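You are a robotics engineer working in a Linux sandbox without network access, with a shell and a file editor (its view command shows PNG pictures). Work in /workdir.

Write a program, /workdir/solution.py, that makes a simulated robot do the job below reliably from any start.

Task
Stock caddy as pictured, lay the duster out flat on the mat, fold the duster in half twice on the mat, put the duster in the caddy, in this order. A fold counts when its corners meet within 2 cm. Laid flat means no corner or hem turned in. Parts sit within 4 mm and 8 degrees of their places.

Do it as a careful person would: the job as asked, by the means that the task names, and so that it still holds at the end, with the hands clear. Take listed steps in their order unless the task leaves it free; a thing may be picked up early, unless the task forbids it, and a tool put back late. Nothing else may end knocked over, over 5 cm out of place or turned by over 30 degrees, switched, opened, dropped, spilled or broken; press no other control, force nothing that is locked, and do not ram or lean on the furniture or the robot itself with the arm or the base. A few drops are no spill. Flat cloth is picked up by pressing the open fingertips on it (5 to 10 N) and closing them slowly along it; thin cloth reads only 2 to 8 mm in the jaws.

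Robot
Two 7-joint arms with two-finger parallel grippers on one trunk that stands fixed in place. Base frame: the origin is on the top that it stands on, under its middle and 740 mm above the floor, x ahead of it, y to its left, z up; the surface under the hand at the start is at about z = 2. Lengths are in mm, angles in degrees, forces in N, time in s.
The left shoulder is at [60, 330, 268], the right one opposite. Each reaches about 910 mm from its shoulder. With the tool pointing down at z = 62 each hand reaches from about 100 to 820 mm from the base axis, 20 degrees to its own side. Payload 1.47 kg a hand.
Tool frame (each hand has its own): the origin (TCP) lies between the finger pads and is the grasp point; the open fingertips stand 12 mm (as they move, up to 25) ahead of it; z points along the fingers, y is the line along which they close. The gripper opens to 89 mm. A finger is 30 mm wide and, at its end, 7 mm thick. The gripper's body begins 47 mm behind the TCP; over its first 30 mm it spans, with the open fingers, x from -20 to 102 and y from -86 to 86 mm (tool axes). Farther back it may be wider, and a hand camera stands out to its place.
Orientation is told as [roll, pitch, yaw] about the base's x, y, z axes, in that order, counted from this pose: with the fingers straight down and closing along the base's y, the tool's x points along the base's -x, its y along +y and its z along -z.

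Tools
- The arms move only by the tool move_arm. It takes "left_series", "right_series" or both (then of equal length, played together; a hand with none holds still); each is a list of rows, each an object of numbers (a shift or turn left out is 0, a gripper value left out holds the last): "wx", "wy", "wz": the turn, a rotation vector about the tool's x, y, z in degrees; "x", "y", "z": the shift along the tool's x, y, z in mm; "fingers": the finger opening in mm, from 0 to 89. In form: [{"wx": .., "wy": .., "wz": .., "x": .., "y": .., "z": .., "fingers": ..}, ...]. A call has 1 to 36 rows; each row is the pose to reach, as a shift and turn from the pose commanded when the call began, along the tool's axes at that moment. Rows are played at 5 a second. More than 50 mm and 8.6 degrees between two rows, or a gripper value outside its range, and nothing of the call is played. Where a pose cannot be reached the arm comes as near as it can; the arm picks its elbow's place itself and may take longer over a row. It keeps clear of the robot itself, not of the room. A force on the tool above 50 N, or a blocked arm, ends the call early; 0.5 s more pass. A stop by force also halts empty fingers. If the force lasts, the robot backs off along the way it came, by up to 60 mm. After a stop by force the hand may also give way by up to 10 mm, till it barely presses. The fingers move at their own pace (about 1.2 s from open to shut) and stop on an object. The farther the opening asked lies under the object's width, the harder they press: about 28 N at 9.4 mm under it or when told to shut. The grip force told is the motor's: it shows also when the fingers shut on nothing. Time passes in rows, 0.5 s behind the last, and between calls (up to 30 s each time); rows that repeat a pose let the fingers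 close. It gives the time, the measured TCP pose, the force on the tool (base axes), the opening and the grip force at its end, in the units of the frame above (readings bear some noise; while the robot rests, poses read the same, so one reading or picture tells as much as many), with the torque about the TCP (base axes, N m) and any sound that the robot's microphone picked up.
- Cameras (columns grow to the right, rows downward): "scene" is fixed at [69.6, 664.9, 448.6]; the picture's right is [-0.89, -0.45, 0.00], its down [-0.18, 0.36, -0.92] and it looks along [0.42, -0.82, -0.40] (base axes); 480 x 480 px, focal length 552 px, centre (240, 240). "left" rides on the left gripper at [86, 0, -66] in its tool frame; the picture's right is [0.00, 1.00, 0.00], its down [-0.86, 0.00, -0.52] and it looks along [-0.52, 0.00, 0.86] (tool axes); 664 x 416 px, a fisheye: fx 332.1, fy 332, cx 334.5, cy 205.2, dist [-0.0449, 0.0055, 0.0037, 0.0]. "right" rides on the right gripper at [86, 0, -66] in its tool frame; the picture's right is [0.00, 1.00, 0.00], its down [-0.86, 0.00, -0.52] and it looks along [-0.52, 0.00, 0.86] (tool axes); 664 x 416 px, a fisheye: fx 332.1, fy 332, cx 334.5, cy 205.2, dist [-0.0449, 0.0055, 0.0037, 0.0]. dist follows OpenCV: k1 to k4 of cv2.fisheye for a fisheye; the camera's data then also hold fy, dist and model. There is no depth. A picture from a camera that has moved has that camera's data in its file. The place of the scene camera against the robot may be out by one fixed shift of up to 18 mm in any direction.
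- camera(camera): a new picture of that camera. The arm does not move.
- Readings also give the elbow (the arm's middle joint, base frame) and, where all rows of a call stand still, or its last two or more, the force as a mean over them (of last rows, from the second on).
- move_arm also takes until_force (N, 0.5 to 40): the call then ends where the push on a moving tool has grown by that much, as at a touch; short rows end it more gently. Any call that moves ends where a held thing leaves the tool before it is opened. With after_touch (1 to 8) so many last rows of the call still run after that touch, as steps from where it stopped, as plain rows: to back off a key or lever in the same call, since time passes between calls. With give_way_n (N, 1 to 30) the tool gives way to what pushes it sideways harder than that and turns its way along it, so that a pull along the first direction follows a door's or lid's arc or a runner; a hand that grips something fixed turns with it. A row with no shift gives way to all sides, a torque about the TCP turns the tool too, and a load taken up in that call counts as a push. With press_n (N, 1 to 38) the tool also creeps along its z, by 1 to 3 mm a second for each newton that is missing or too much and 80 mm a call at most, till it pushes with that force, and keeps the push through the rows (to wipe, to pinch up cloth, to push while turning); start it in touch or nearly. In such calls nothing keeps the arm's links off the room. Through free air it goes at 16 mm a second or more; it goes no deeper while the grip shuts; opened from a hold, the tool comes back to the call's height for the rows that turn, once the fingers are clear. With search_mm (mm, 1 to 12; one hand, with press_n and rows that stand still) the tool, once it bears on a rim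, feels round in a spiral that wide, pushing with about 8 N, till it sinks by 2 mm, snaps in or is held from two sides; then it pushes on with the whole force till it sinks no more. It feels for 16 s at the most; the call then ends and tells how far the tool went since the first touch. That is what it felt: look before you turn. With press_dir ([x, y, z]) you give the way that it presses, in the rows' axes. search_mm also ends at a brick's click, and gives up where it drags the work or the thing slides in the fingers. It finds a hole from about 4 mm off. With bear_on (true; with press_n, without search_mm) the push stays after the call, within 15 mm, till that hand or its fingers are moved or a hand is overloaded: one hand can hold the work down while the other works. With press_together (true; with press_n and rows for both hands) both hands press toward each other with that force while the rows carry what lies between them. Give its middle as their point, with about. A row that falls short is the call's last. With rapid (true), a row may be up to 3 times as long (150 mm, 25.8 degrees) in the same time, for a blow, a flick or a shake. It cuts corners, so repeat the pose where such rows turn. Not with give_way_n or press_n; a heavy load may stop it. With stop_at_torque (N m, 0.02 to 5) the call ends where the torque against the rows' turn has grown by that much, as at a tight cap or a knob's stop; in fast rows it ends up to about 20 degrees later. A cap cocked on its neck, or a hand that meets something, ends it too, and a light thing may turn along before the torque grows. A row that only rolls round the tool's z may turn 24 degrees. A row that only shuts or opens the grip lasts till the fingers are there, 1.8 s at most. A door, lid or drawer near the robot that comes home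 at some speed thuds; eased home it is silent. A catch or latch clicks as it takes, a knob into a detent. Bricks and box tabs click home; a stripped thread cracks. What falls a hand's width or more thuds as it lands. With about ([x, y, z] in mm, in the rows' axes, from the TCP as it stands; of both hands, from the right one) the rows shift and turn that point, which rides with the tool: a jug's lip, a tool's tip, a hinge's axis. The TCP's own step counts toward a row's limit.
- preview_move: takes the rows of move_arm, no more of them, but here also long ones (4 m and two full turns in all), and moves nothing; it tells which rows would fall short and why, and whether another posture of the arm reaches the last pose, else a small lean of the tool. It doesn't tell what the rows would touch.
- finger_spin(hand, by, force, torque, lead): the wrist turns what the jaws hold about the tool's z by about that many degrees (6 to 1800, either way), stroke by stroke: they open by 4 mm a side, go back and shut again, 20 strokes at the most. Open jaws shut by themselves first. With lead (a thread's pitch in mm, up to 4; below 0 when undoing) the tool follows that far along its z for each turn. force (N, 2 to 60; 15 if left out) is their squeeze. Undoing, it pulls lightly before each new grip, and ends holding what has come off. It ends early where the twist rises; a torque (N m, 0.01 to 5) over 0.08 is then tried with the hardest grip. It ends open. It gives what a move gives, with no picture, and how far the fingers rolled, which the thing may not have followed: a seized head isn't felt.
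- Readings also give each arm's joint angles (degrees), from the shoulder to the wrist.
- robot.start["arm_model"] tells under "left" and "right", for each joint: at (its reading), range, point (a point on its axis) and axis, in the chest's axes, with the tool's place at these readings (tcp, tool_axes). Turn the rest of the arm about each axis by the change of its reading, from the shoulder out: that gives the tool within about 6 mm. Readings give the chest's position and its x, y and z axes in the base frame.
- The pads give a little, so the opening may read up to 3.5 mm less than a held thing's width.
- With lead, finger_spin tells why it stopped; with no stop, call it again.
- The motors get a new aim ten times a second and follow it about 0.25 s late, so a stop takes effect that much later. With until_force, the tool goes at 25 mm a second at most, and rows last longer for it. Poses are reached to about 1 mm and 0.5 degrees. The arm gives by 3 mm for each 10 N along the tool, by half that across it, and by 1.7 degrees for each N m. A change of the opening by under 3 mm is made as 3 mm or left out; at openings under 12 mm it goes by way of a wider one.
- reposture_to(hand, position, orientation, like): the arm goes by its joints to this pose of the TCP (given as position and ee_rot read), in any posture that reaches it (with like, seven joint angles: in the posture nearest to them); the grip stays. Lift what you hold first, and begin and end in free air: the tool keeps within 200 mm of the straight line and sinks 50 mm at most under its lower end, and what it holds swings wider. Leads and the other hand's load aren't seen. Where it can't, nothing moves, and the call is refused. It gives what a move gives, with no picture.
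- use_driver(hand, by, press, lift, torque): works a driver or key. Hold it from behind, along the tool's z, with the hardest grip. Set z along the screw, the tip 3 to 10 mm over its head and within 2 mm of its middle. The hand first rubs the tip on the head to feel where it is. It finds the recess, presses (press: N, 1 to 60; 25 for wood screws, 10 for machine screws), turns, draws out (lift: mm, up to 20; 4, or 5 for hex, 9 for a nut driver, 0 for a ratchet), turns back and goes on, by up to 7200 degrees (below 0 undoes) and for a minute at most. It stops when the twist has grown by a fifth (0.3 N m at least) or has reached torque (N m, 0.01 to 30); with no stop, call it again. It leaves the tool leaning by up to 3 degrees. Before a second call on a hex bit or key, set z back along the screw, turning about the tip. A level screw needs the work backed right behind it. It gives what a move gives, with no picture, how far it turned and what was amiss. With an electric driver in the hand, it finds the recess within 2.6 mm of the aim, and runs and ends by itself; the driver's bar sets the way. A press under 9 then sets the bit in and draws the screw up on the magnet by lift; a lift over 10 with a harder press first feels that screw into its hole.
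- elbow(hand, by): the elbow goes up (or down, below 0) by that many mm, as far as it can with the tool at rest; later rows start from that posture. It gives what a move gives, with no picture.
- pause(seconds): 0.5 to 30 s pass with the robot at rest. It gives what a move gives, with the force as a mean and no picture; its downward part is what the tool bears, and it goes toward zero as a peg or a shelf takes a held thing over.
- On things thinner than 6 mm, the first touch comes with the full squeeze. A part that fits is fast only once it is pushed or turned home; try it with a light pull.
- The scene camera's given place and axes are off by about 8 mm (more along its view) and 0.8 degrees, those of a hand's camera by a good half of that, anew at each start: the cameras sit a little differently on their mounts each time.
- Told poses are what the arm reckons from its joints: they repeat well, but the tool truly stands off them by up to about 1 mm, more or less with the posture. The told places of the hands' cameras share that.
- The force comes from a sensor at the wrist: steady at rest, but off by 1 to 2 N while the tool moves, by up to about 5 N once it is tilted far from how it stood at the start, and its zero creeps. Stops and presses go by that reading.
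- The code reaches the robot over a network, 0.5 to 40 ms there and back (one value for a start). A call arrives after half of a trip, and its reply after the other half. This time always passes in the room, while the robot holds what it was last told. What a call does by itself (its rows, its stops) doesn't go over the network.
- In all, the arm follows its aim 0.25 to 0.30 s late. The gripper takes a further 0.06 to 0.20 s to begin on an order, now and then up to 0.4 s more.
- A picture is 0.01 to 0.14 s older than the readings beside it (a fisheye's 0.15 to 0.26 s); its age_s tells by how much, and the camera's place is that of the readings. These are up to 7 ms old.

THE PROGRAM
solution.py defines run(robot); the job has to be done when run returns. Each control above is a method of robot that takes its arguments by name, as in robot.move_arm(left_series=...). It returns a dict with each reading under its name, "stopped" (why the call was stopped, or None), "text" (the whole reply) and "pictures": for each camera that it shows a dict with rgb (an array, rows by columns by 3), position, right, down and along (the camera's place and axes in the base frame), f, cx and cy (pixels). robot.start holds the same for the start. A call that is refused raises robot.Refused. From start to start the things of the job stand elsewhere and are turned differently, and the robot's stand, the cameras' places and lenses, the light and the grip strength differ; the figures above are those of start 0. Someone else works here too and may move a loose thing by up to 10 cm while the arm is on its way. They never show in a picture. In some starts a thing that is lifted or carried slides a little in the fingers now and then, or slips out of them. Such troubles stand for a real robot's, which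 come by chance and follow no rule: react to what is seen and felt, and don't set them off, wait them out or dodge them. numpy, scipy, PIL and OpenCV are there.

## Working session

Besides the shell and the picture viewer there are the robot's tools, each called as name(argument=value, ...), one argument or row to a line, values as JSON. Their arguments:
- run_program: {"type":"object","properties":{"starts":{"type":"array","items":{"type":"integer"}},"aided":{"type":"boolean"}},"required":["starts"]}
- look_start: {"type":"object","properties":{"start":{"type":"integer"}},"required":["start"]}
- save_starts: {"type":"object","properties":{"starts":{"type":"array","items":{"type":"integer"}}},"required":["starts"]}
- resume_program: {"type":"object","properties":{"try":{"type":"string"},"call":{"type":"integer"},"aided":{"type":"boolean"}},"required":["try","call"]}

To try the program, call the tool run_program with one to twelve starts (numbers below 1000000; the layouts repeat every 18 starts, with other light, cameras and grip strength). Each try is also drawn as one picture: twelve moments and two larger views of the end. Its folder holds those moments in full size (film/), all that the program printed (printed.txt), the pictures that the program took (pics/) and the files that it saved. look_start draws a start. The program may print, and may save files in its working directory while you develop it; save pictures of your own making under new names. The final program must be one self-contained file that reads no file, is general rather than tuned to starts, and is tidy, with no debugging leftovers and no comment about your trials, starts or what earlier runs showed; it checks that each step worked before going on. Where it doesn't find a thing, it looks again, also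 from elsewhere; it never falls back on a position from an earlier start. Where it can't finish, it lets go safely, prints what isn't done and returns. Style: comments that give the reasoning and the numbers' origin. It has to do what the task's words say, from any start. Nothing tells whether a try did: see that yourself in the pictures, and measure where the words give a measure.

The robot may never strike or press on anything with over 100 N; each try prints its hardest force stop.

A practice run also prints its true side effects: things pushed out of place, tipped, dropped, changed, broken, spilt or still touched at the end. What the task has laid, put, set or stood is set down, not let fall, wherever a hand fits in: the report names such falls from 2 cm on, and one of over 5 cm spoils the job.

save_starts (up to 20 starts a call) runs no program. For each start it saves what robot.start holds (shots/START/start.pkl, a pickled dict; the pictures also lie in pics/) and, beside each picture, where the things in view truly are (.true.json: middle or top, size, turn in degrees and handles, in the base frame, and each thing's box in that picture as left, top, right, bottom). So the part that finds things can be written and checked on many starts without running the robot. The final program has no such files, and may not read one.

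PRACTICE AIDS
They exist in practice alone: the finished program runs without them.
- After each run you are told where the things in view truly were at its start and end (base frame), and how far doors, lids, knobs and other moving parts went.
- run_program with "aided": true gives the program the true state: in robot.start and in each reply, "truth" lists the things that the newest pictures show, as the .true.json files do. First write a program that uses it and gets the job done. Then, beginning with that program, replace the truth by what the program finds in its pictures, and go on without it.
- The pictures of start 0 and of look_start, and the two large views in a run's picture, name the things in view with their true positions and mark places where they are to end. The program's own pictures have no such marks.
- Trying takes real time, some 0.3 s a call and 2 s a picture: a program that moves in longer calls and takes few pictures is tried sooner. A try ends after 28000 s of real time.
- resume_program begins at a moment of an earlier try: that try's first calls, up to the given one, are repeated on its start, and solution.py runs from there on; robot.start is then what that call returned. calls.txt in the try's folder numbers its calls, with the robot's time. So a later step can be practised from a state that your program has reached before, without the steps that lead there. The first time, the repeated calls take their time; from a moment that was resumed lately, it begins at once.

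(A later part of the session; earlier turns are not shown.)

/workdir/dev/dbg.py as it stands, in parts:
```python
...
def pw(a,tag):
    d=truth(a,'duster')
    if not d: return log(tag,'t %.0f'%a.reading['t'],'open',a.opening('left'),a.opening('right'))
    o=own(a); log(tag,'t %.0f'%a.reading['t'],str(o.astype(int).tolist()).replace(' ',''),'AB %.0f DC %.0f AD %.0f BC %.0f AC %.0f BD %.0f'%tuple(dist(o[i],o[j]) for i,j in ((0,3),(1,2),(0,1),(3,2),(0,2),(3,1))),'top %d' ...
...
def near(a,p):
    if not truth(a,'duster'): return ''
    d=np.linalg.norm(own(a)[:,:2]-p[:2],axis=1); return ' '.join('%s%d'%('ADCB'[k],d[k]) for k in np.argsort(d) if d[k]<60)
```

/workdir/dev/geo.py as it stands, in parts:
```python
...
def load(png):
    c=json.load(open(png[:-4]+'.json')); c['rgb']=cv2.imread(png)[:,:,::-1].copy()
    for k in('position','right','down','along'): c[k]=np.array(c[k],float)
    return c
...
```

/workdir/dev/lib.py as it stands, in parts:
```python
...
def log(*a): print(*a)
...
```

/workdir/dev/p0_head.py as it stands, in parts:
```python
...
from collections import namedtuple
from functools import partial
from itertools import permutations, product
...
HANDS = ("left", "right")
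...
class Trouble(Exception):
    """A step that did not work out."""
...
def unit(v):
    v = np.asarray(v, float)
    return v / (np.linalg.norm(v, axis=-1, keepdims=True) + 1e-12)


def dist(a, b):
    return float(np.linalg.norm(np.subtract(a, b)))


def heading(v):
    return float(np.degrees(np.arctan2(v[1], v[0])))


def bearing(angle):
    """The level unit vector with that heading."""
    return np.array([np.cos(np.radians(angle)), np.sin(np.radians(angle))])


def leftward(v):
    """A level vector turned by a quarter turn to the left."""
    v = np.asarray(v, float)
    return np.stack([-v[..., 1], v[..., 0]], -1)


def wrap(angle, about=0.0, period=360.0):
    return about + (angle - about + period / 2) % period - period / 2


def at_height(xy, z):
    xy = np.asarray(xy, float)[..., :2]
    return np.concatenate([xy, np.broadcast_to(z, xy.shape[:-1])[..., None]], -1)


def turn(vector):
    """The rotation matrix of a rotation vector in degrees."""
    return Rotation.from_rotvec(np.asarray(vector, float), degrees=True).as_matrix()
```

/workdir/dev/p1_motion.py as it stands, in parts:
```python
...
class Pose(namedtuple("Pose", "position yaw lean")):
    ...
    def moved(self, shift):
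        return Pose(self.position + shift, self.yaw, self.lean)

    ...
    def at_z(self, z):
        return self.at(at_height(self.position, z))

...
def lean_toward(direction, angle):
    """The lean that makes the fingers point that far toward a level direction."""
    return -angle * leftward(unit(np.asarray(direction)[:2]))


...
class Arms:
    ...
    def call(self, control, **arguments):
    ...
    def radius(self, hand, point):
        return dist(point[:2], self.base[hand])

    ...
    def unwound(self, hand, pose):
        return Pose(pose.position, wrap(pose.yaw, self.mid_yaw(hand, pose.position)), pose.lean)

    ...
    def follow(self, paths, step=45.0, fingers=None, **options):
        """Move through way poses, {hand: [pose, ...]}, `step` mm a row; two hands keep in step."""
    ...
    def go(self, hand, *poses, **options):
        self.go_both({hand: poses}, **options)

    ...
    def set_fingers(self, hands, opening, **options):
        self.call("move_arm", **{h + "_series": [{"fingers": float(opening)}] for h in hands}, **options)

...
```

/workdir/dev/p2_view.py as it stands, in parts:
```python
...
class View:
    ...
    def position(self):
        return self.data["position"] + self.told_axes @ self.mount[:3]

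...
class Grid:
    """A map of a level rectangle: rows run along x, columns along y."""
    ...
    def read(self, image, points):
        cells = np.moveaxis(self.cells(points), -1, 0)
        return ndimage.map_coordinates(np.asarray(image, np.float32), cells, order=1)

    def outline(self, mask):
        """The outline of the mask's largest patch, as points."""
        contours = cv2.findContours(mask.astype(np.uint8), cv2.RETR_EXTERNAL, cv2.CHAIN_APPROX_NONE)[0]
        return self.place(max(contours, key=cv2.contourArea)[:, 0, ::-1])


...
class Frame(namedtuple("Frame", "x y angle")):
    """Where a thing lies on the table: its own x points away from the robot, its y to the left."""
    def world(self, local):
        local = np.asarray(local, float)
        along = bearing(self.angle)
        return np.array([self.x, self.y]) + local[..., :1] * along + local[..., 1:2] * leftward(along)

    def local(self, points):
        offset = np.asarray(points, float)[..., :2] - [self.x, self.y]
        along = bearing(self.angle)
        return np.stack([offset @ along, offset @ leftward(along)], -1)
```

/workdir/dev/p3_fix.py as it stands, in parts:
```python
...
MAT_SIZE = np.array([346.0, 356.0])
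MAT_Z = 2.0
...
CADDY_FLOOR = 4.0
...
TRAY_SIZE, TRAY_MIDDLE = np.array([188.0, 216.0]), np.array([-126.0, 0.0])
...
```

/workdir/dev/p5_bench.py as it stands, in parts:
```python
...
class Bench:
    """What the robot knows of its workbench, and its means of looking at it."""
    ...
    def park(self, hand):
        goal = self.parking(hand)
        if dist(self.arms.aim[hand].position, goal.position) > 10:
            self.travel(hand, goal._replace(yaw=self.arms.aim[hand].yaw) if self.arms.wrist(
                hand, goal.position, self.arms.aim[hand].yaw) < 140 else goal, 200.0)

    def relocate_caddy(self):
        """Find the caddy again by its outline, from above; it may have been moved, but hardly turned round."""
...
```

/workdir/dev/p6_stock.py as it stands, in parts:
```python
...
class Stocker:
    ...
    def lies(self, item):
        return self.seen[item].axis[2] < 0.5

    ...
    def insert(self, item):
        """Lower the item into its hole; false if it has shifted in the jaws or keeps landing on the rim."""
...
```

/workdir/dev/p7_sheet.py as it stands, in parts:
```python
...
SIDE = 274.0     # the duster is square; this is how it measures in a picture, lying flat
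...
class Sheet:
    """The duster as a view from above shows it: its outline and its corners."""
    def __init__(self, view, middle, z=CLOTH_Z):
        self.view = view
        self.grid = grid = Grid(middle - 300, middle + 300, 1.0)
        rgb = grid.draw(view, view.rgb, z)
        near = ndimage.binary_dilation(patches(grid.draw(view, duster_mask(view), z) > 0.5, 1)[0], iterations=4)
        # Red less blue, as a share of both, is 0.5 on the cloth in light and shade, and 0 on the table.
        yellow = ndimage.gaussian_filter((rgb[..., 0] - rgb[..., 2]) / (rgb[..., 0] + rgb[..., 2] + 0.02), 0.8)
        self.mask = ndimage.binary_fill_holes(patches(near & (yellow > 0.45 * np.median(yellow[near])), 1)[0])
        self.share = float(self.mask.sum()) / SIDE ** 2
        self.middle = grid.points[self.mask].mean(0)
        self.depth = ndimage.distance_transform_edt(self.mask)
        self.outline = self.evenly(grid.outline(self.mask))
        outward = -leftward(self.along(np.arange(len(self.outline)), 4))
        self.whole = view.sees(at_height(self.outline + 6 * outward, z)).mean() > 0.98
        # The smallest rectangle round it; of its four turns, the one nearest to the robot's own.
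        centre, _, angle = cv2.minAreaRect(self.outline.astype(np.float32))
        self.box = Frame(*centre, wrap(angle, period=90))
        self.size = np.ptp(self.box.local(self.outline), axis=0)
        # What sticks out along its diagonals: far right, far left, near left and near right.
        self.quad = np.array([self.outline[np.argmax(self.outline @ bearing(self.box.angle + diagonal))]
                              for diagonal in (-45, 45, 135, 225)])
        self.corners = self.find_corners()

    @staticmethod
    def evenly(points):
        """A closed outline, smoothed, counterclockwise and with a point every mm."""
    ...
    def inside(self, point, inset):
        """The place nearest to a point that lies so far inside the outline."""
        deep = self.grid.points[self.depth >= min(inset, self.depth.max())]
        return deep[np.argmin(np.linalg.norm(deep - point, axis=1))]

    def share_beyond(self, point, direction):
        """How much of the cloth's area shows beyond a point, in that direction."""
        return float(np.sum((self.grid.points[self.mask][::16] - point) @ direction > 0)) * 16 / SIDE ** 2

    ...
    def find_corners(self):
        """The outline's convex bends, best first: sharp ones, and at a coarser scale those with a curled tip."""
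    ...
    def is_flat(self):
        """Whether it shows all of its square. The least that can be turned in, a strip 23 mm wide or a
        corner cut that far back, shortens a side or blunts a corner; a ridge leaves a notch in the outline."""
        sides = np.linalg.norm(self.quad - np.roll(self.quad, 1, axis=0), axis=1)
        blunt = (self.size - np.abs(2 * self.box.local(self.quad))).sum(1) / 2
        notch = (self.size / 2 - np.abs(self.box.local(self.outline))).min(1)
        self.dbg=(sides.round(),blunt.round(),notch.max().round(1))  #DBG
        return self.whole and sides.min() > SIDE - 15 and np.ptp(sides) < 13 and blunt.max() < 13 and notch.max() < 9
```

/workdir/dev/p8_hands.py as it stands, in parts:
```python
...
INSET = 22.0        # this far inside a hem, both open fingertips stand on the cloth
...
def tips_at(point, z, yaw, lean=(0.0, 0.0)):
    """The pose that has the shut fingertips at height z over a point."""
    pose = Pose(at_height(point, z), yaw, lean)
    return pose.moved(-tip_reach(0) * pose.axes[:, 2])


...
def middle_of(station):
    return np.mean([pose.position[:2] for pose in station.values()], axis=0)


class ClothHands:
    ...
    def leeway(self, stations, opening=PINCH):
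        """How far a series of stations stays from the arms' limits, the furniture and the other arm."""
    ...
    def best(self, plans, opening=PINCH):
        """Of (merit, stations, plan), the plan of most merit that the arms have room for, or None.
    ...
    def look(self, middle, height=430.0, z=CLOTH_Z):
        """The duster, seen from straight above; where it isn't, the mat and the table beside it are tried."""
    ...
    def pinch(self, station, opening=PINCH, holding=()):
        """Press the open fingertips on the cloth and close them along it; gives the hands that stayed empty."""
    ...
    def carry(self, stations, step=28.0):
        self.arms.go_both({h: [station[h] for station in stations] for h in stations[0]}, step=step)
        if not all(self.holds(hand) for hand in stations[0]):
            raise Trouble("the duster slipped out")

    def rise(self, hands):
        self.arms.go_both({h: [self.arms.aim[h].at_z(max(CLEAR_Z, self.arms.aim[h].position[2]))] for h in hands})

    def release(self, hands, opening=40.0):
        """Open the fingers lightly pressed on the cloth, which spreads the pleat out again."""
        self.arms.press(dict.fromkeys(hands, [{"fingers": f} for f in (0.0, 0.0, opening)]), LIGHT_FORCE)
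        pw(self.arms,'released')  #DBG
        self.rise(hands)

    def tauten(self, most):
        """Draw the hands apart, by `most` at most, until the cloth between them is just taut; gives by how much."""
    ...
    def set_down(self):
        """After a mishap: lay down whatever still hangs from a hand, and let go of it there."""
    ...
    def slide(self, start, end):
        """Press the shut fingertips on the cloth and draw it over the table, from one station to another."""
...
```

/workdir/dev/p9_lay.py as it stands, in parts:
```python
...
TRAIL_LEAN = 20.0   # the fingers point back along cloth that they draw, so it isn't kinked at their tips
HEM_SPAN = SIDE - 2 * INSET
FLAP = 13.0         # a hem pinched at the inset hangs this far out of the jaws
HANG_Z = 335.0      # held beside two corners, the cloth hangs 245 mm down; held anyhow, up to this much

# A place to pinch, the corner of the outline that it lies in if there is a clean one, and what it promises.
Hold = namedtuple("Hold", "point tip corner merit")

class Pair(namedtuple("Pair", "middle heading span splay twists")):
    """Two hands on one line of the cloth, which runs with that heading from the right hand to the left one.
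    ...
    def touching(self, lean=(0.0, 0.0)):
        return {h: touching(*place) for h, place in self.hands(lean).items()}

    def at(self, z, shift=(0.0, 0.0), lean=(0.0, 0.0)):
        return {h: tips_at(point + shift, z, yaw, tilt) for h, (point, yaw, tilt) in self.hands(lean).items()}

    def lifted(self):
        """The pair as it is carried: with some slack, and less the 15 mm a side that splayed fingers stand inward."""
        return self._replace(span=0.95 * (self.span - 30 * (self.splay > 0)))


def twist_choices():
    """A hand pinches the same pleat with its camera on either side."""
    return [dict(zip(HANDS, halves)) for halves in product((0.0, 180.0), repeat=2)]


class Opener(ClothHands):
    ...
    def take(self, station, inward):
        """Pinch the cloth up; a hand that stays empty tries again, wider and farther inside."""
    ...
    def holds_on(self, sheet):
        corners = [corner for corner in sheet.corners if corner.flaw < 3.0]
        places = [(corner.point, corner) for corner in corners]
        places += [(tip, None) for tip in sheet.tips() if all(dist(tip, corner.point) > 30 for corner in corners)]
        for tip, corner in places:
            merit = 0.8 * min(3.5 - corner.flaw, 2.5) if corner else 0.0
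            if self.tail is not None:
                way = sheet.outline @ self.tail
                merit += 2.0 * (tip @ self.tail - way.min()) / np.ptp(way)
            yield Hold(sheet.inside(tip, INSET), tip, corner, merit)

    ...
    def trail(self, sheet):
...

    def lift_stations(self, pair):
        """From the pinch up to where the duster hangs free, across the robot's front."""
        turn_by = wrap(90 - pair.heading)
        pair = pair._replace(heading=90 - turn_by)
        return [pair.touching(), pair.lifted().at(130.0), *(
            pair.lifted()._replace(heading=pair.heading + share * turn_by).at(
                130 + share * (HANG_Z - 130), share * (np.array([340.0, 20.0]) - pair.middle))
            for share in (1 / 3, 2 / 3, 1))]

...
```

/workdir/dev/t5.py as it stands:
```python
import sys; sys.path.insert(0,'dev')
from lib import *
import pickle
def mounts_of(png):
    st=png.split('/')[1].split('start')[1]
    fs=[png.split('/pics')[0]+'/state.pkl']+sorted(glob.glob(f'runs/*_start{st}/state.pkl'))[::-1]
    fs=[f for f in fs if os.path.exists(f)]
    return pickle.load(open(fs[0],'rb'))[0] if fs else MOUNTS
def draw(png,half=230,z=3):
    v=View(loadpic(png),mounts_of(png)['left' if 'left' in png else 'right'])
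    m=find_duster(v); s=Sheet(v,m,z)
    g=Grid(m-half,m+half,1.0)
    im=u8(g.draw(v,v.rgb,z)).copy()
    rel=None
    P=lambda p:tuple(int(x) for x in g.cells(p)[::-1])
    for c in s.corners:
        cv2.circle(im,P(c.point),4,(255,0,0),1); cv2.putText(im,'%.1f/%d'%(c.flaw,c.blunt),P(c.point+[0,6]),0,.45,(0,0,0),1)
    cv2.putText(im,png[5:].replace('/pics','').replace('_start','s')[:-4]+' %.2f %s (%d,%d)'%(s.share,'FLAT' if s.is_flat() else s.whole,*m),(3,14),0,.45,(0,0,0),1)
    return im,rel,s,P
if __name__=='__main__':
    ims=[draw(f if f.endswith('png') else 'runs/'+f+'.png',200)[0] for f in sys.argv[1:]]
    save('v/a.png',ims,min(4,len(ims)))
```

View /workdir/v/a.png

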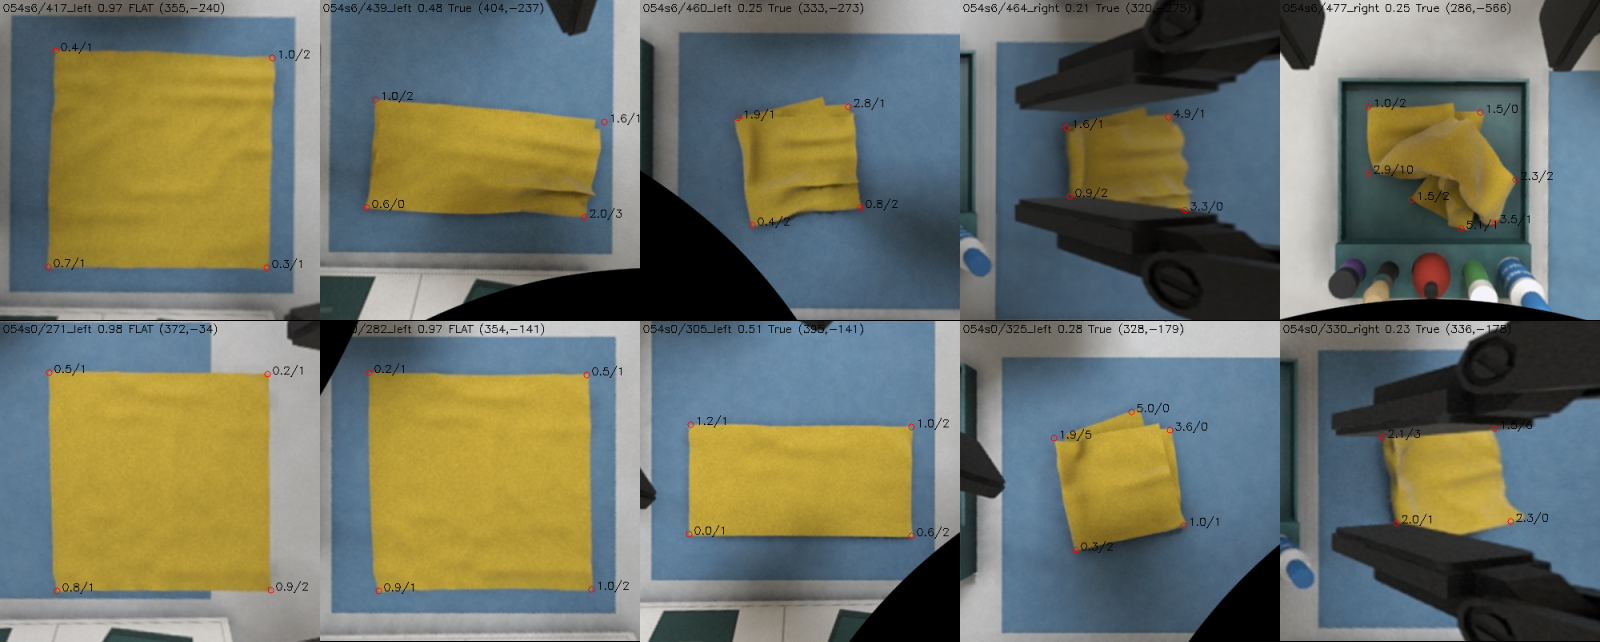

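```bash
cd /workdir && cp dev/p9_lay.py dev/old_p9c.txt && cp dev/q0_flat.py dev/old_q0.txt && cp dev/q1_fold.py dev/old_q1.txt && python3 - <<'EOF'
import re
def sub(path, old, new):
    s=open(path).read(); assert s.count(old)==1,(path,old[:60],s.count(old)); open(path,'w').write(s.replace(old,new))
# ---- sheet
p='dev/p7_sheet.py'
sub(p,'''        self.corners = self.find_corners()
''','''        # Hem 0 is the far one; the left, the near and the right one follow.
        self.hems = np.linalg.norm(np.roll(self.quad, -1, axis=0) - self.quad, axis=1)
        self.corners = self.find_corners()
        self.sharp = [any(c.flaw < 2.3 and c.blunt < 9 and dist(c.point, tip) < 14 for c in self.corners)
                      for tip in self.quad]
''')
s=open(p).read(); i=s.index('        sides = np.linalg.norm(self.quad - np.roll')
s=s[:i]+'''        blunt = (self.size - np.abs(2 * self.box.local(self.quad))).sum(1) / 2
        notch = (self.size / 2 - np.abs(self.box.local(self.outline))).min(1)
        self.dbg=(self.hems.round(),blunt.round(),notch.max().round(1),''.join('.S'[int(v)] for v in self.sharp))  #DBG
        return self.whole and self.hems.min() > SIDE - 16 and blunt.max() < 16 and notch.max() < 12

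'''
open(p,'w').write(s)
# ---- opener
p='dev/p9_lay.py'
s=open(p).read(); i=s.index('    def lift_stations(self, pair):')
s=s[:i]+'''    def lift_stations(self, pair, goal):
        """From the pinch up to where the duster hangs free, with its line turned to the heading `goal`."""
        turn_by = wrap(goal - pair.heading)
        pair = pair._replace(heading=goal - turn_by)
        return [pair.touching(), pair.lifted().at(130.0), *(
            pair.lifted()._replace(heading=pair.heading + share * turn_by).at(
                130 + share * (HANG_Z - 130), share * (HANG_AT - pair.middle))
            for share in (1 / 3, 2 / 3, 1))]

    def pair_merit(self, sheet, first, second):
        """How likely two holds are the ends of a hem that has the cloth on its left."""
        span, outward = dist(first.point, second.point), -leftward(unit(second.point - first.point))
        # What lies right of the line ends up as a flap; where it reaches far, the line is likely a diagonal.
        flap = sheet.share_beyond(first.point + INSET * outward, outward)
        across = np.interp(((sheet.outline - first.point) @ outward).max(), (40, 65), (0, 1))
        too_long = max(dist(first.tip, second.tip) - SIDE - 4, span - HEM_SPAN - 18, 0)
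        if span < 88 or flap > min(0.35 * sheet.share, 0.2):
            return None
        return first.merit + second.merit + min(span, HEM_SPAN) / 60 - min(too_long / 8, 4) - 12 * flap - 2 * across

    def pair_plans(self, sheet):
        """Ways to take the duster in both hands, with the course on which it is then laid."""
        for first, second in permutations(self.holds_on(sheet), 2):
            merit, line = self.pair_merit(sheet, first, second), second.point - first.point
            if merit is None:
                continue
            # A pleat runs along the hem where that shows, and else along the line.
            hems = first.corner and first.corner.ahead, second.corner and -second.corner.behind
            in_line = [hem is not None and hem @ unit(line) > 0.7 for hem in hems]
            slants = [wrap(heading(hem) - heading(line)) if fits else 0.0 for hem, fits in zip(hems, in_line)]
            # Hung from both ends of a hem it will come down open; so then it is laid toward the mat.
            whole_hem = all(in_line) and sheet.share > 0.6 and abs(dist(first.tip, second.tip) - SIDE + 10) < 22
            for way, halves, splay, to_mat in product((1, -1), twist_choices(), (0, 8, 16, 24), {False, whole_hem}):
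                twists = {h: halves[h] + slant for h, slant in zip(("right", "left")[::way], slants)}
                pair = Pair(first.point + line / 2, heading(way * line), np.linalg.norm(line), splay, twists)
                course = TO_MAT if to_mat else 90 - 90 * way
                turn_by = abs(wrap(course + 90 * way - pair.heading))
                if turn_by < 125 and (not to_mat or self.can_lay_on_mat(way, halves["left"], halves["right"])):
                    # A camera between the hands leaves fewer ways to lay the cloth down.
                    cramped = 0.3 * ((halves["left"] == 0) + (halves["right"] != 0))
                    yield (merit + 2 * to_mat - splay / 16 - turn_by / 200 - cramped,
                           partial(self.lift_stations, pair, course + 90 * way), (pair, way, course))

    @cache
    def can_lay_on_mat(self, way, *twists):
        pair = Pair(HANG_AT, TO_MAT + 90 * way, HEM_SPAN + 8, 0, dict(zip(HANDS, twists)))
        return bool(self.best(self.lay_plans(pair, TO_MAT)))

    def lay_places(self, course):
        """Where a lay may end, with the merit of each place."""
        mat = self.bench.mat
        if course == TO_MAT:
            # A hem that lies on the table can't be drawn up the mat's edge, so it is put down beyond that.
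            for x, over in product((20, 5, -10), (110, 85, 60)):
                yield over / 100 + x / 60, mat.world((x, MAT_SIZE[1] / 2 - over))
        else:
            for x, y in product(range(200, 560, 30), mat.y + np.arange(160, 500, 35)):
                # Both hands get at all four corners if its middle comes to lie near (400, 80).
                if (astray := (x, y) - 115 * bearing(course) - (400, 80))[0] ** 2 < 80 ** 2:
                    yield -np.linalg.norm(astray * (2, 1)) / 150, np.array([x, y])

    def lay_plans(self, pair, course):
        """Ways to draw the hanging duster down over the table, with room for its tail."""
        forward = bearing(course)
        back, ahead = lean_toward(-forward, TRAIL_LEAN), lean_toward(forward, 15.0)

        def stations(laid, travel, lean):
            # It comes down as fast as the hands go forward, and is then drawn on for what way is left.
            drop = min(travel - 25, 250 if abs(pair.span - HEM_SPAN) < 20 else 305)
            path = ((-travel, HANG_Z, lean * back), (5 - travel, drop, lean * back),
                    (drop - travel - 24, FLAP + 16, lean * back), (0, FLAP + 12, ahead),
                    # Dragged on, the flap would be turned in; so the hands come down backward, which turns it out.
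                    (0, FLAP + 4, ahead), (-FLAP, 9, 0 * ahead))
            return [pair.at(HANG_Z), *(laid.at(z, x * forward, tilt) for x, z, tilt in path)]

        for (merit, end), travel, lean, splay in product(self.lay_places(course), (340, 310, 285), (1, 0),
                                                         {0, 16, pair.splay}):
            # The tail needs room, and so does the stretching of the hem afterward.
            area = [end + x * forward + side * (pair.span / 2 + wider) * leftward(forward)
                    for x, wider in ((25 - travel, 0), (75 * (course != TO_MAT), 45 * (course == 0)))
                    for side in (-1, 1)]
            if self.bench.room(at_height(area, 0.0)) > 0:
                plan = partial(stations, pair._replace(middle=end, splay=splay), travel, lean)
                yield merit + travel / 70 + lean / 3 - splay / 12, plan, plan

    def lay(self, pair, way, course, sheet):
        stations = self.lift_stations(pair, course + 90 * way)
        log('PAIR way %d course %d span %.0f splay %d'%(way,course,pair.span,pair.splay),{h:(p.position[:2].astype(int).tolist(),int(p.yaw),near(self.arms,p.position)) for h,p in stations[0].items()})  #DBG
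        self.take(stations[0], sheet.middle)
        self.tail = None
        self.carry(stations[1:])
        span = pair.lifted().span
        span += self.tauten(340.0 - span)
        pw(self.arms,'hanging')  #DBG
        # Now that the line is taut, the pleats run along it.
        twists = {h: 180.0 * np.round(twist / 180) for h, twist in pair.twists.items()}
        plan = self.best(self.lay_plans(Pair(HANG_AT, course + 90 * way, span, pair.splay, twists), course))
        if not plan:
            raise Trouble("there is no room to lay the duster down")
        stations = plan()
        log('  lay',[{h[0]:p.position.astype(int).tolist() for h,p in st.items()} for st in (stations[1],stations[-1])])  #DBG
        self.carry(stations[1:2])
        self.arms.call("pause", seconds=0.7)
        self.carry(stations[2:5])
        self.carry(stations[5:], step=6.0)
        self.release(HANDS)
        self.tail = -bearing(course)
        return middle_of(stations[-1]) + 100 * self.tail

    def open_further(self, sheet):
        """One step toward an open duster; gives about where it then lies. A heap is too small for two hands."""
        plan = self.best(self.pair_plans(sheet)) if self.tail is not None or sheet.share > 0.3 else None
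        return self.lay(*plan, sheet) if plan else self.trail(sheet)


'''
s=s.replace('''HANG_Z = 335.0      # held beside two corners, the cloth hangs 245 mm down; held anyhow, up to this much
''','''HANG_Z = 335.0      # held beside two corners, the cloth hangs 245 mm down; held anyhow, up to this much
HANG_AT = np.array([335.0, 90.0])  # here it can be turned round clear of the leaflet and the arms
TO_MAT = -90        # the course from the free part of the table to the mat
''')
s=s.replace('''            if self.tail is not None:
                way =''','''            if self.tail is not None and sheet.share < 0.9:
                way =''')
open(p,'w').write(s)
sub('dev/p0_head.py','from functools import partial','from functools import cache, partial')
EOF
cat > dev/q0_flat.py <<'EOF'
# ---------------------------------------------------------------------------------------------
# Laying the duster flat on the mat
# ---------------------------------------------------------------------------------------------

class Flattener(Opener):
    """Takes the last ridges out of the open duster and draws it onto the mat."""

    def place(self):
        """Where its middle is to lie: near the mat's, but with its corner clear of the right arm's column."""
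        corner = self.bench.mat.world((-SIDE / 2, -SIDE / 2))
        return self.bench.mat.world(np.full(2, np.clip(110 - self.arms.radius("right", corner), 4, 22)))

    def on_mat(self, points):
        return (np.abs(self.bench.mat.local(points)) < MAT_SIZE / 2 - 3).all()

    def stretch_plans(self, sheet, hem):
        """Ways to press on both corners of a hem and draw them out and apart, till they face the other two."""
        corners = np.roll(sheet.quad, -hem, axis=0)
        # A corner may have no more than its flap free, so the fingertips stand at its very edge.
        points = [sheet.inside(corner + 14 * unit(far - corner), 7.0) for corner, far in (corners[:2], corners[1::-1])]
        along = unit(corners[2] - corners[3])
        forward = -leftward(along)

        def stations(way, twists, hem_middle, lean):
            line = way * (points[1] - points[0])
            start = Pair(np.mean(points, axis=0), heading(line), np.linalg.norm(line), 0, twists)
            angle = wrap(heading(way * along), start.heading)
            # The fingers end 10 mm farther apart than the hem lets them, slipping on it, so that it is taut.
            end = Pair(hem_middle - 7 * forward, angle, SIDE - 28 + 10, 0,
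                       {h: twist + start.heading - angle for h, twist in twists.items()})
            return [pair.touching(lean_toward(forward, lean)) for pair in (start, end)]

        for way, twists, drag, lean in product((1, -1), twist_choices(), (30, 20, 10, 3), (0, 15)):
            hem_middle = corners[2:].mean(0) + (SIDE + drag) * forward
            if drag < 5 or not self.on_mat(sheet.outline) or self.on_mat(hem_middle + 4 * forward):
                plan = partial(stations, way, twists, hem_middle, lean)
                yield drag / 10 - lean / 20, plan, plan

    def stretch(self, sheet, hem):
        """Gives where the duster then lies, or None if the hands have no room for it."""
        plan = self.best(self.stretch_plans(sheet, hem), 0.0)
        log('STRETCH',hem,plan and [{h[0]:p.position[:2].astype(int).tolist() for h,p in st.items()} for st in plan()])  #DBG
        if not plan:
            return None
        self.slide(*plan())
        return middle_of(plan()[1]) - SIDE / 2 * bearing(90 * hem)

    def draw_plans(self, sheet):
        """Ways to draw the open duster toward its place. Drawn from straight ahead of its middle, it doesn't turn."""
        def room(shift):
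            return self.bench.room(at_height(sheet.outline[::20] + shift, 0.0))

        whole = self.place() - sheet.box[:2]
        least = min(room(0), room(whole), 3) - 3
        toward_arm = self.arms.base["right"] - self.place()
        for shift in whole * list(product((1, 0.6, 0), (1, 0.6, 0.3, 0))):
            # The way along x counts double: there is more room for it before the duster is beside an arm.
            gain = np.abs(shift) @ (2, 1) / (np.abs(whole) @ (2, 1))
            if gain < 0.15 or min(room(share * shift) for share in np.linspace(0, 1, 9)) < least:
                continue
            ahead = shift / np.abs(Frame(0, 0, sheet.box.angle).local(shift)).max()
            for lead, hand, yaw, lean in product((120, 95, 70), HANDS, range(0, 360, 60), (0, 20)):
                start = touching(sheet.middle + lead * ahead, yaw, lean_toward(toward_arm, lean))
                start = self.arms.unwound(hand, start)
                stations = [{hand: start}, {hand: start.moved(at_height(shift, 0.0))}]
                merit = 2 * gain + lead / 30 - lean / 60 - abs(start.yaw - self.arms.aim[hand].yaw) / 600
                yield merit, stations.copy, stations

    def draw(self, sheet):
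        """Gives where the duster then lies, or None if it can't be drawn onto the mat as it is.

        Its right hem has to be on the mat already. The mat's edge turns out what is tucked under behind that.
        """
        leading = self.bench.mat.local(sheet.quad[[0, 3]])[:, 1].max()
        if self.on_mat(sheet.outline) or leading > MAT_SIZE[1] / 2 - 8 or not (sheet.sharp[0] and sheet.sharp[3]):
            return None
        stations = self.best(self.draw_plans(sheet), 0.0)
        log('DRAW',stations and [{h[0]:p.position[:2].astype(int).tolist() for h,p in st.items()} for st in stations])  #DBG
        if not stations:
            return None
        self.slide(*stations)
        return sheet.middle + middle_of(stations[1]) - middle_of(stations[0])

    def smooth(self, sheet):
        """Stretch and draw the duster that was just laid, for as long as that may help; gives the last sight of it.

        Stretching takes out ridges, which cost up to a quarter of its area, but nothing that is turned in.
        """
        untried, draws = set(range(4)), 0
        head = None if self.tail is None else round(heading(-self.tail) / 90) % 4
        while not (sheet.is_flat() and self.on_mat(sheet.outline)):
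            middle = self.stretch(sheet, head) if head is not None and sheet.share > 0.75 else None
            untried, head = untried - {head}, None
            if middle is None and sheet.share > 0.88 and draws < 3 and (middle := self.draw(sheet)) is not None:
                untried, draws = set(range(4)), draws + 1
            while middle is None and untried and sheet.share > 0.85 and self.on_mat(sheet.middle):
                # A hem is drawn taut itself, and less firmly the two that it pulls along.
                short = np.maximum(SIDE - 8 - sheet.hems, 0)
                hem = max(untried, key=lambda k: short[k] + 0.7 * (short[k - 1] + short[k - 3]))
                untried.remove(hem)
                middle = self.stretch(sheet, hem)
            if middle is None:
                break
            sheet = self.look(middle)
        return sheet

    def lay_flat(self, middle):
        """Work on the duster till it shows flat on the mat; gives that sight of it."""
        for _ in range(9):
            try:
                sheet = self.smooth(self.look(middle))
                if sheet.is_flat() and self.on_mat(sheet.outline):
                    return sheet
                middle = sheet.middle
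                middle = self.open_further(sheet)
            except Trouble as why:
                print(f"Trying again: {why}")
                log('TROUBLE',why)  #DBG
                self.set_down()
        raise Trouble("the duster would not lie flat on the mat")


EOF
cat > dev/q1_fold.py <<'EOF'
# ---------------------------------------------------------------------------------------------
# Folding the duster and putting it away
# ---------------------------------------------------------------------------------------------

HALF = SIDE / 2
FOLD_PINCH = 46.0   # from this opening the pleat rises within about 11 mm of the middle between the fingers
PACK_Z = 8.0        # the height of the folded duster's outline
# How the fingertips lay down a half that hangs 129 mm below them: (way to go, height over the floor).
# Forward they go a little faster than down, which keeps it taut.
FOLD_PATH = ((165.0, 150.0), (135.0, 120.0), (25.0, 24.0))


class Folder(Flattener):
    """Folds the duster by lifting it along a middle line: its halves then hang corner to corner."""

    def fold_plans(self, ends, insets, goals, places):
        """Ways to lift the line between two ends, turn it to one of the headings and lay the pack about a place."""
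        mat, line = self.bench.mat, ends[1] - ends[0]

        def stations(inset, twists, goal, way, place, lean):
            pair = Pair(ends.mean(0), heading(line), np.linalg.norm(line) - 2 * inset, 0, twists)
            forward = bearing(mat.angle + goal - 90 * way)
            laid = pair._replace(middle=mat.world(place) + (HALF / 2 - 11) * forward, heading=mat.angle + goal)
            return [pair.touching(), pair.at(150.0), *(
                laid.at(MAT_Z + z, -to_go * forward, lean_toward(-forward, lean)) for to_go, z in (*FOLD_PATH, (0, 9)))]

        for inset, twists, goal, way, place, lean in product(insets, twist_choices(), goals, (1, -1), places,
                                                             (TRAIL_LEAN, 0)):
            plan = partial(stations, inset, twists, goal, way, place, lean)
            yield inset / 5 + lean / 20 - dist(place, places[0]) / 100, plan, plan

    def take_line(self, station, layers):
        """Pinch up a middle line. Jaws that read other than one pleat of so many layers let go and try again."""
        hands = list(station)
        for opening in (FOLD_PINCH, FOLD_PINCH + 8, FOLD_PINCH - 4, FOLD_PINCH + 4):
            self.pinch({h: station[h] for h in hands}, opening, holding=set(station) - set(hands))
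            hands = [h for h in station if not 1.4 * layers < self.arms.opening(h) < 1.6 * layers + 1.9]
            if not hands:
                return
            self.release(hands, opening + 8)
        raise Trouble("the middle line could not be pinched up")

    def fold(self, plans, layers):
        """Gives the sight of the result."""
        plan = self.best(plans, FOLD_PINCH)
        if not plan:
            raise Trouble("there is no room to fold the duster")
        stations = plan()
        log('FOLD',plan.args,[{h[0]:(p.position.astype(int).tolist(),int(p.yaw)) for h,p in st.items()} for st in (stations[0],stations[-1])])  #DBG
        self.take_line(stations[0], layers)
        self.carry(stations[1:3], step=18.0)
        self.arms.call("pause", seconds=1.0)
        pw(self.arms,'hanging')  #DBG
        self.carry(stations[3:], step=18.0)
        self.arms.set_fingers(HANDS, 22.0)
        self.rise(HANDS)
        end = middle_of(stations[-1])
        return self.look(end + HALF / 2 * unit(middle_of(stations[2]) - end), 330.0, PACK_Z)

    def fold_once(self, sheet):
        """Fold the near half and the far one together. The pack is laid down a quarter turn round, because only
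        side by side can the hands stand as close together as the second fold needs."""
        ends = (sheet.quad[[0, 1]] + sheet.quad[[3, 2]]) / 2
        return self.fold(self.fold_plans(ends, (18,), (0, 180), list(product((10, 22, -2), (70, 90, 45)))), 1)

    def fold_again(self, sheet):
        ends = sheet.box.world(np.outer((-0.5, 0.5), (0, sheet.size[1])))
        return self.fold(self.fold_plans(ends, (15, 11, 7), (90,), list(product((40, 0, 80), (50, 80)))), 2)

    def stow_plans(self, sheet, spine, inset=24.0):
        """Ways to take the pack by its last fold, which faces that way, and draw it down into the tray."""
        tray = self.bench.caddy.world(TRAY_MIDDLE)
        point = sheet.outline[np.argmax(sheet.outline @ spine)] @ spine * spine + (
            sheet.middle @ leftward(spine)) * leftward(spine) - inset * spine

        def stations(half, quarter, lean, x, ahead):
            grip = self.arms.unwound("right", touching(point, heading(spine) + half - 90))
            forward = bearing(wrap(self.bench.caddy.angle + 90, heading(spine) + quarter, 180.0))
            yaw = grip.yaw + wrap(heading(forward) - heading(spine))
            end, back = tray + (x, 0) + (HALF / 2 - inset + ahead) * forward, lean_toward(-forward, lean)
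            # On the way it hangs above the tallest item.
            return [{"right": pose} for pose in (grip, grip.at_z(290.0), tips_at(tray, 265.0, yaw), *(
                tips_at(end - to_go * forward, CADDY_FLOOR + z, yaw, tilt) for to_go, z, tilt in (
                    (125, 165, back), (110, 112, back), (15, 32, back), (0, 28, (0, 0)), (6, 16, (0, 0)))))]

        for half, quarter, lean, x, ahead in product((0, 180), (-90, 90), (15, 0, 30), (0, -8, 8), (10, 0, 20)):
            plan = partial(stations, half, quarter, lean, x, ahead)
            yield -abs(lean - 15) / 60 - abs(x) / 40 - abs(ahead - 10) / 60, plan, plan

    def stow(self, sheet, spine):
        """Take the folded duster by its fold and lay it in the caddy's tray; gives the sight of it there."""
        arms = self.arms
        self.bench.park("left")
        self.bench.relocate_caddy()
        plan = self.best(self.stow_plans(sheet, spine), FOLD_PINCH)
        if not plan:
            raise Trouble("there is no room to lay the duster in the caddy")
        stations = plan()
        log('STOW',plan.args,[{h[0]:(p.position.astype(int).tolist(),int(p.yaw),p.lean.round()) for h,p in st.items()} for st in (stations[0],stations[3],stations[-1])])  #DBG
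        self.pinch(stations[0], FOLD_PINCH + 2)
        self.carry(stations[1:2], step=18.0)
        pw(arms,'lifted')  #DBG
        self.carry(stations[2:4], step=22.0)
        arms.call("pause", seconds=1.0)
        pw(arms,'hanging')  #DBG
        self.carry(stations[4:], step=15.0)
        pw(arms,'down')  #DBG
        self.release(["right"], FOLD_PINCH)
        arms.go("right", arms.aim["right"].at_z(190.0))
        return self.look(self.bench.caddy.world(TRAY_MIDDLE), 330.0, PACK_Z + 4)


EOF
cat > dev/t10.py <<'EOF'
# feasibility of all cloth plans for each place of the mat
import sys; sys.path.insert(0,'dev')
from t5 import *
import time
class R:
    def __init__(s,st): s.start=pickle.load(open(f'shots/{st}/start.pkl','rb'))
class Fake(Sheet):
    def __init__(s,c,ang=0,size=(274,274)):
        s.box=Frame(*c,ang); s.size=np.array(size,float); s.middle=np.array(c,float); s.share=0.98
        s.quad=s.box.world(np.array([(1,-1),(1,1),(-1,1),(-1,-1)])*s.size/2); s.outline=Sheet.evenly(np.vstack([np.linspace(s.quad[k],s.quad[(k+1)%4],200) for k in range(4)]))
        s.grid=Grid(s.middle-300,s.middle+300,1.); s.mask=(np.abs(s.box.local(s.grid.points))<s.size/2).all(-1); s.depth=ndimage.distance_transform_edt(s.mask)
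        s.corners=s.find_corners(); s.sharp=[True]*4
def D(st): return {h[0]:(*p.position.astype(int).tolist(),int(p.yaw),int(np.linalg.norm(p.lean))) for h,p in st.items()}
def hems(f,s):
    out={}
    plans=list(f.pair_plans(s))
    for k in range(4):
        mid=(s.quad[k]+s.quad[(k+1)%4])/2
        t=time.time(); pl=f.best([p for p in plans if dist(p[2][0].middle,mid)<40])
        out['flnr'[k]]=pl and (pl[1],pl[2],pl[0].splay)
    return out
if __name__=='__main__':
  for mat in ((347,-150),(347,-250),(297,-200),(297,-250),(247,-200)):
    b=Bench(R(0)); b.leaflet=(-240,212); b.mat=Frame(*mat,0); b.caddy=Frame(mat[0]+67,mat[1]-325,0); f=Folder(b); print('MAT',mat)
    if 'lay' in sys.argv:
      for way,course in ((1,0),(-1,180),(1,-90),(-1,-90)):
        out=[]
        for tw in twist_choices():
            t=time.time(); pl=f.best(f.lay_plans(Pair(HANG_AT,course+90*way,238.,0,tw),course))
            out.append(pl and (*pl.args[0].middle.astype(int).tolist(),pl.args[0].splay,*pl.args[1:],'%.1fs'%(time.time()-t)))
        print(' lay',way,course,*out)
        ok=[o for o in out[2:]+out[:2] if o]
        if not ok: continue
        c=np.array(ok[0][:2])-95*bearing(course); s=Fake(c)
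        print('   stretch',[(pl:=f.best(f.stretch_plans(s,w),0.)) and (pl.args[0],pl.args[3]) for w in range(4)],'next',hems(f,s))
        if course==-90:
            for k in range(4):
                t=time.time(); st=f.best(f.draw_plans(s),0.)
                print('   draw %.1fs'%(time.time()-t),c.round(),st and (D(st[0]),D(st[1])))
                if not st: break
                c=c+middle_of(st[1])-middle_of(st[0]); s=Fake(c)
                if f.on_mat(s.outline): break
    if 'fold' in sys.argv:
      s=Fake(f.place()); print(' stretch',[bool(f.best(f.stretch_plans(s,w),0.)) for w in range(4)],'next',hems(f,s))
      def fold(plans,layers):
          t=time.time(); pl=f.best(plans,46.)
          if not pl: print(' fold',layers,None); return None
          st=pl(); print(' fold',layers,pl.args,D(st[0]),D(st[2]),D(st[-1]),'%.0f %.1fs'%(f.leeway(st,46.),time.time()-t)); return pl.args
      f.fold=fold
      A=f.fold_once(s)
      if not A: continue
      A=f.fold_again(Fake(b.mat.world(A[4]),0,(274,137)))
      if not A: continue
      pl=f.best(f.stow_plans(Fake(b.mat.world(A[4]),0,(137,137)),bearing(A[2]-90*A[3])),46.); print(' stow',pl and (pl.args,D(pl()[0]),D(pl()[3]),D(pl()[-1]),'%.0f'%f.leeway(pl(),46.)))
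EOF
cat dev/lib.py | head -20; grep -n "TRAY_\|MAT_SIZE =\|MAT_Z =\|CADDY_FLOOR =" dev/p3_fix.py; (time python3 dev/t10.py fold) 2>&1 | cut -c1-330
```

```text
import glob,json,sys,os
_d=os.path.dirname(os.path.abspath(__file__))
for _f in sorted(glob.glob(_d+'/[pq][0-9]_*.py')): exec(compile(open(_f).read(),_f,'exec'))
def loadpic(png):
    c=json.load(open(png[:-4]+'.json')); c['rgb']=cv2.imread(png)[:,:,::-1].copy()
    for k in('position','right','down','along'): c[k]=np.array(c[k],float)
    return c
def u8(im): return (np.clip(im,0,1)*255).astype(np.uint8)
def save(name,ims,nc=2):
    H=max(i.shape[0] for i in ims); W=max(i.shape[1] for i in ims)
    M=np.zeros((H*-(-len(ims)//nc),W*nc,3),np.uint8)
    for k,i in enumerate(ims): M[k//nc*H:k//nc*H+i.shape[0],k%nc*W:k%nc*W+i.shape[1]]=i
    cv2.imwrite(name,M[:,:,::-1])
np.set_printoptions(precision=2,suppress=True,linewidth=200)
def log(*a): print(*a)
MOUNTS={'left':np.array([4.2,-1.46,1.71,-.18,.27,.17]),'right':np.array([7.41,3.21,3.9,-.55,-.43,.15])}
def topdown(png,c,half=220,cell=0.8,z=3,mount=None):
    v=View(loadpic(png),MOUNTS['left' if 'left' in png else 'right'] if mount is None else mount)
    g=Grid(np.array(c[:2])-half,np.array(c[:2])+half,cell)
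    return u8(g.draw(v,v.rgb,z)).copy(),g,v
6:MAT_SIZE = np.array([346.0, 356.0])
7:MAT_Z = 2.0
10:CADDY_FLOOR = 4.0
14:TRAY_SIZE, TRAY_MIDDLE = np.array([188.0, 216.0]), np.array([-126.0, 0.0])
MAT (347, -150)
 stretch [True, True, True, False] next {'f': (1, 0, 0), 'l': (1, 0, 0), 'n': None, 'r': None}
 fold 1 (18, {'left': 0.0, 'right': 0.0}, 180, 1, (-2, 90), 20.0) {'l': (351, -27, 28, 90, 0), 'r': (351, -265, 28, 90, 0)} {'l': (226, -158, 175, 180, 19), 'r': (464, -158, 175, 180, 19)} {'l': (226, 6, 34, 180, 19), 'r': (464, 6, 34, 180, 19)} 7 1.1s
 fold 2 (11, {'left': 180.0, 'right': 0.0}, 90, 1, (40, 50), 20.0) {'l': (345, -2, 28, 270, 0), 'r': (345, -117, 28, 90, 0)} {'l': (288, -42, 175, 270, 19), 'r': (288, -157, 175, 90, 19)} {'l': (453, -42, 34, 270, 19), 'r': (453, -157, 34, 90, 19)} 5 0.7s
 stow ((0, -90, 15, -8, 10), {'r': (431, -100, 28, -90, 0)}, {'r': (280, -410, 193, -180, 14)}, {'r': (280, -523, 45, -180, 0)}, '10')
MAT (347, -250)
 stretch [True, True, True, False] next {'f': (1, -90, 16), 'l': (-1, 180, 0), 'n': (-1, 180, 24), 'r': None}
 fold 1 (18, {'left': 180.0, 'right': 180.0}, 0, -1, (-2, 90), 20.0) {'l': (351, -127, 28, 270, 0), 'r': (351, -365, 28, 270, 0)} {'l': (464, -258, 175, 180, 19), 'r': (226, -258, 175, 180, 19)} {'l': (464, -93, 34, 180, 19), 'r': (226, -93, 34, 180, 19)} 7 0.9s
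 fold 2 (11, {'left': 180.0, 'right': 0.0}, 90, 1, (40, 50), 20.0) {'l': (345, -102, 28, 270, 0), 'r': (345, -217, 28, 90, 0)} {'l': (288, -142, 175, 270, 19), 'r': (288, -257, 175, 90, 19)} {'l': (453, -142, 34, 270, 19), 'r': (453, -257, 34, 90, 19)} 3 0.8s
 stow ((180, -90, 15, 0, 10), {'r': (431, -200, 28, -270, 0)}, {'r': (288, -510, 193, -360, 14)}, {'r': (288, -623, 45, -360, 0)}, '22')
MAT (297, -200)
 stretch [True, True, False, False] next {'f': (1, -90, 16), 'l': (1, 0, 0), 'n': None, 'r': None}
 fold 1 (18, {'left': 180.0, 'right': 180.0}, 0, -1, (-2, 90), 20.0) {'l': (306, -71, 28, 270, 0), 'r': (306, -309, 28, 270, 0)} {'l': (414, -208, 175, 180, 19), 'r': (176, -208, 175, 180, 19)} {'l': (414, -43, 34, 180, 19), 'r': (176, -43, 34, 180, 19)} 7 0.9s
 fold 2 (11, {'left': 180.0, 'right': 0.0}, 90, 1, (40, 50), 20.0) {'l': (295, -52, 28, 270, 0), 'r': (295, -167, 28, 90, 0)} {'l': (238, -92, 175, 270, 19), 'r': (238, -207, 175, 90, 19)} {'l': (403, -92, 34, 270, 19), 'r': (403, -207, 34, 90, 19)} 5 0.6s
 stow ((180, -90, 15, 0, 10), {'r': (381, -150, 28, -270, 0)}, {'r': (238, -460, 193, -360, 14)}, {'r': (238, -573, 45, -360, 0)}, '21')
MAT (297, -250)
 stretch [True, True, False, False] next {'f': (1, -90, 16), 'l': (-1, 180, 0), 'n': None, 'r': None}
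 fold 1 None
MAT (247, -200)
 stretch [True, True, False, False] next {'f': (1, 0, 0), 'l': None, 'n': None, 'r': None}
 fold 1 None

real	0m22.673s
user	0m22.502s
sys	0m0.142s
```

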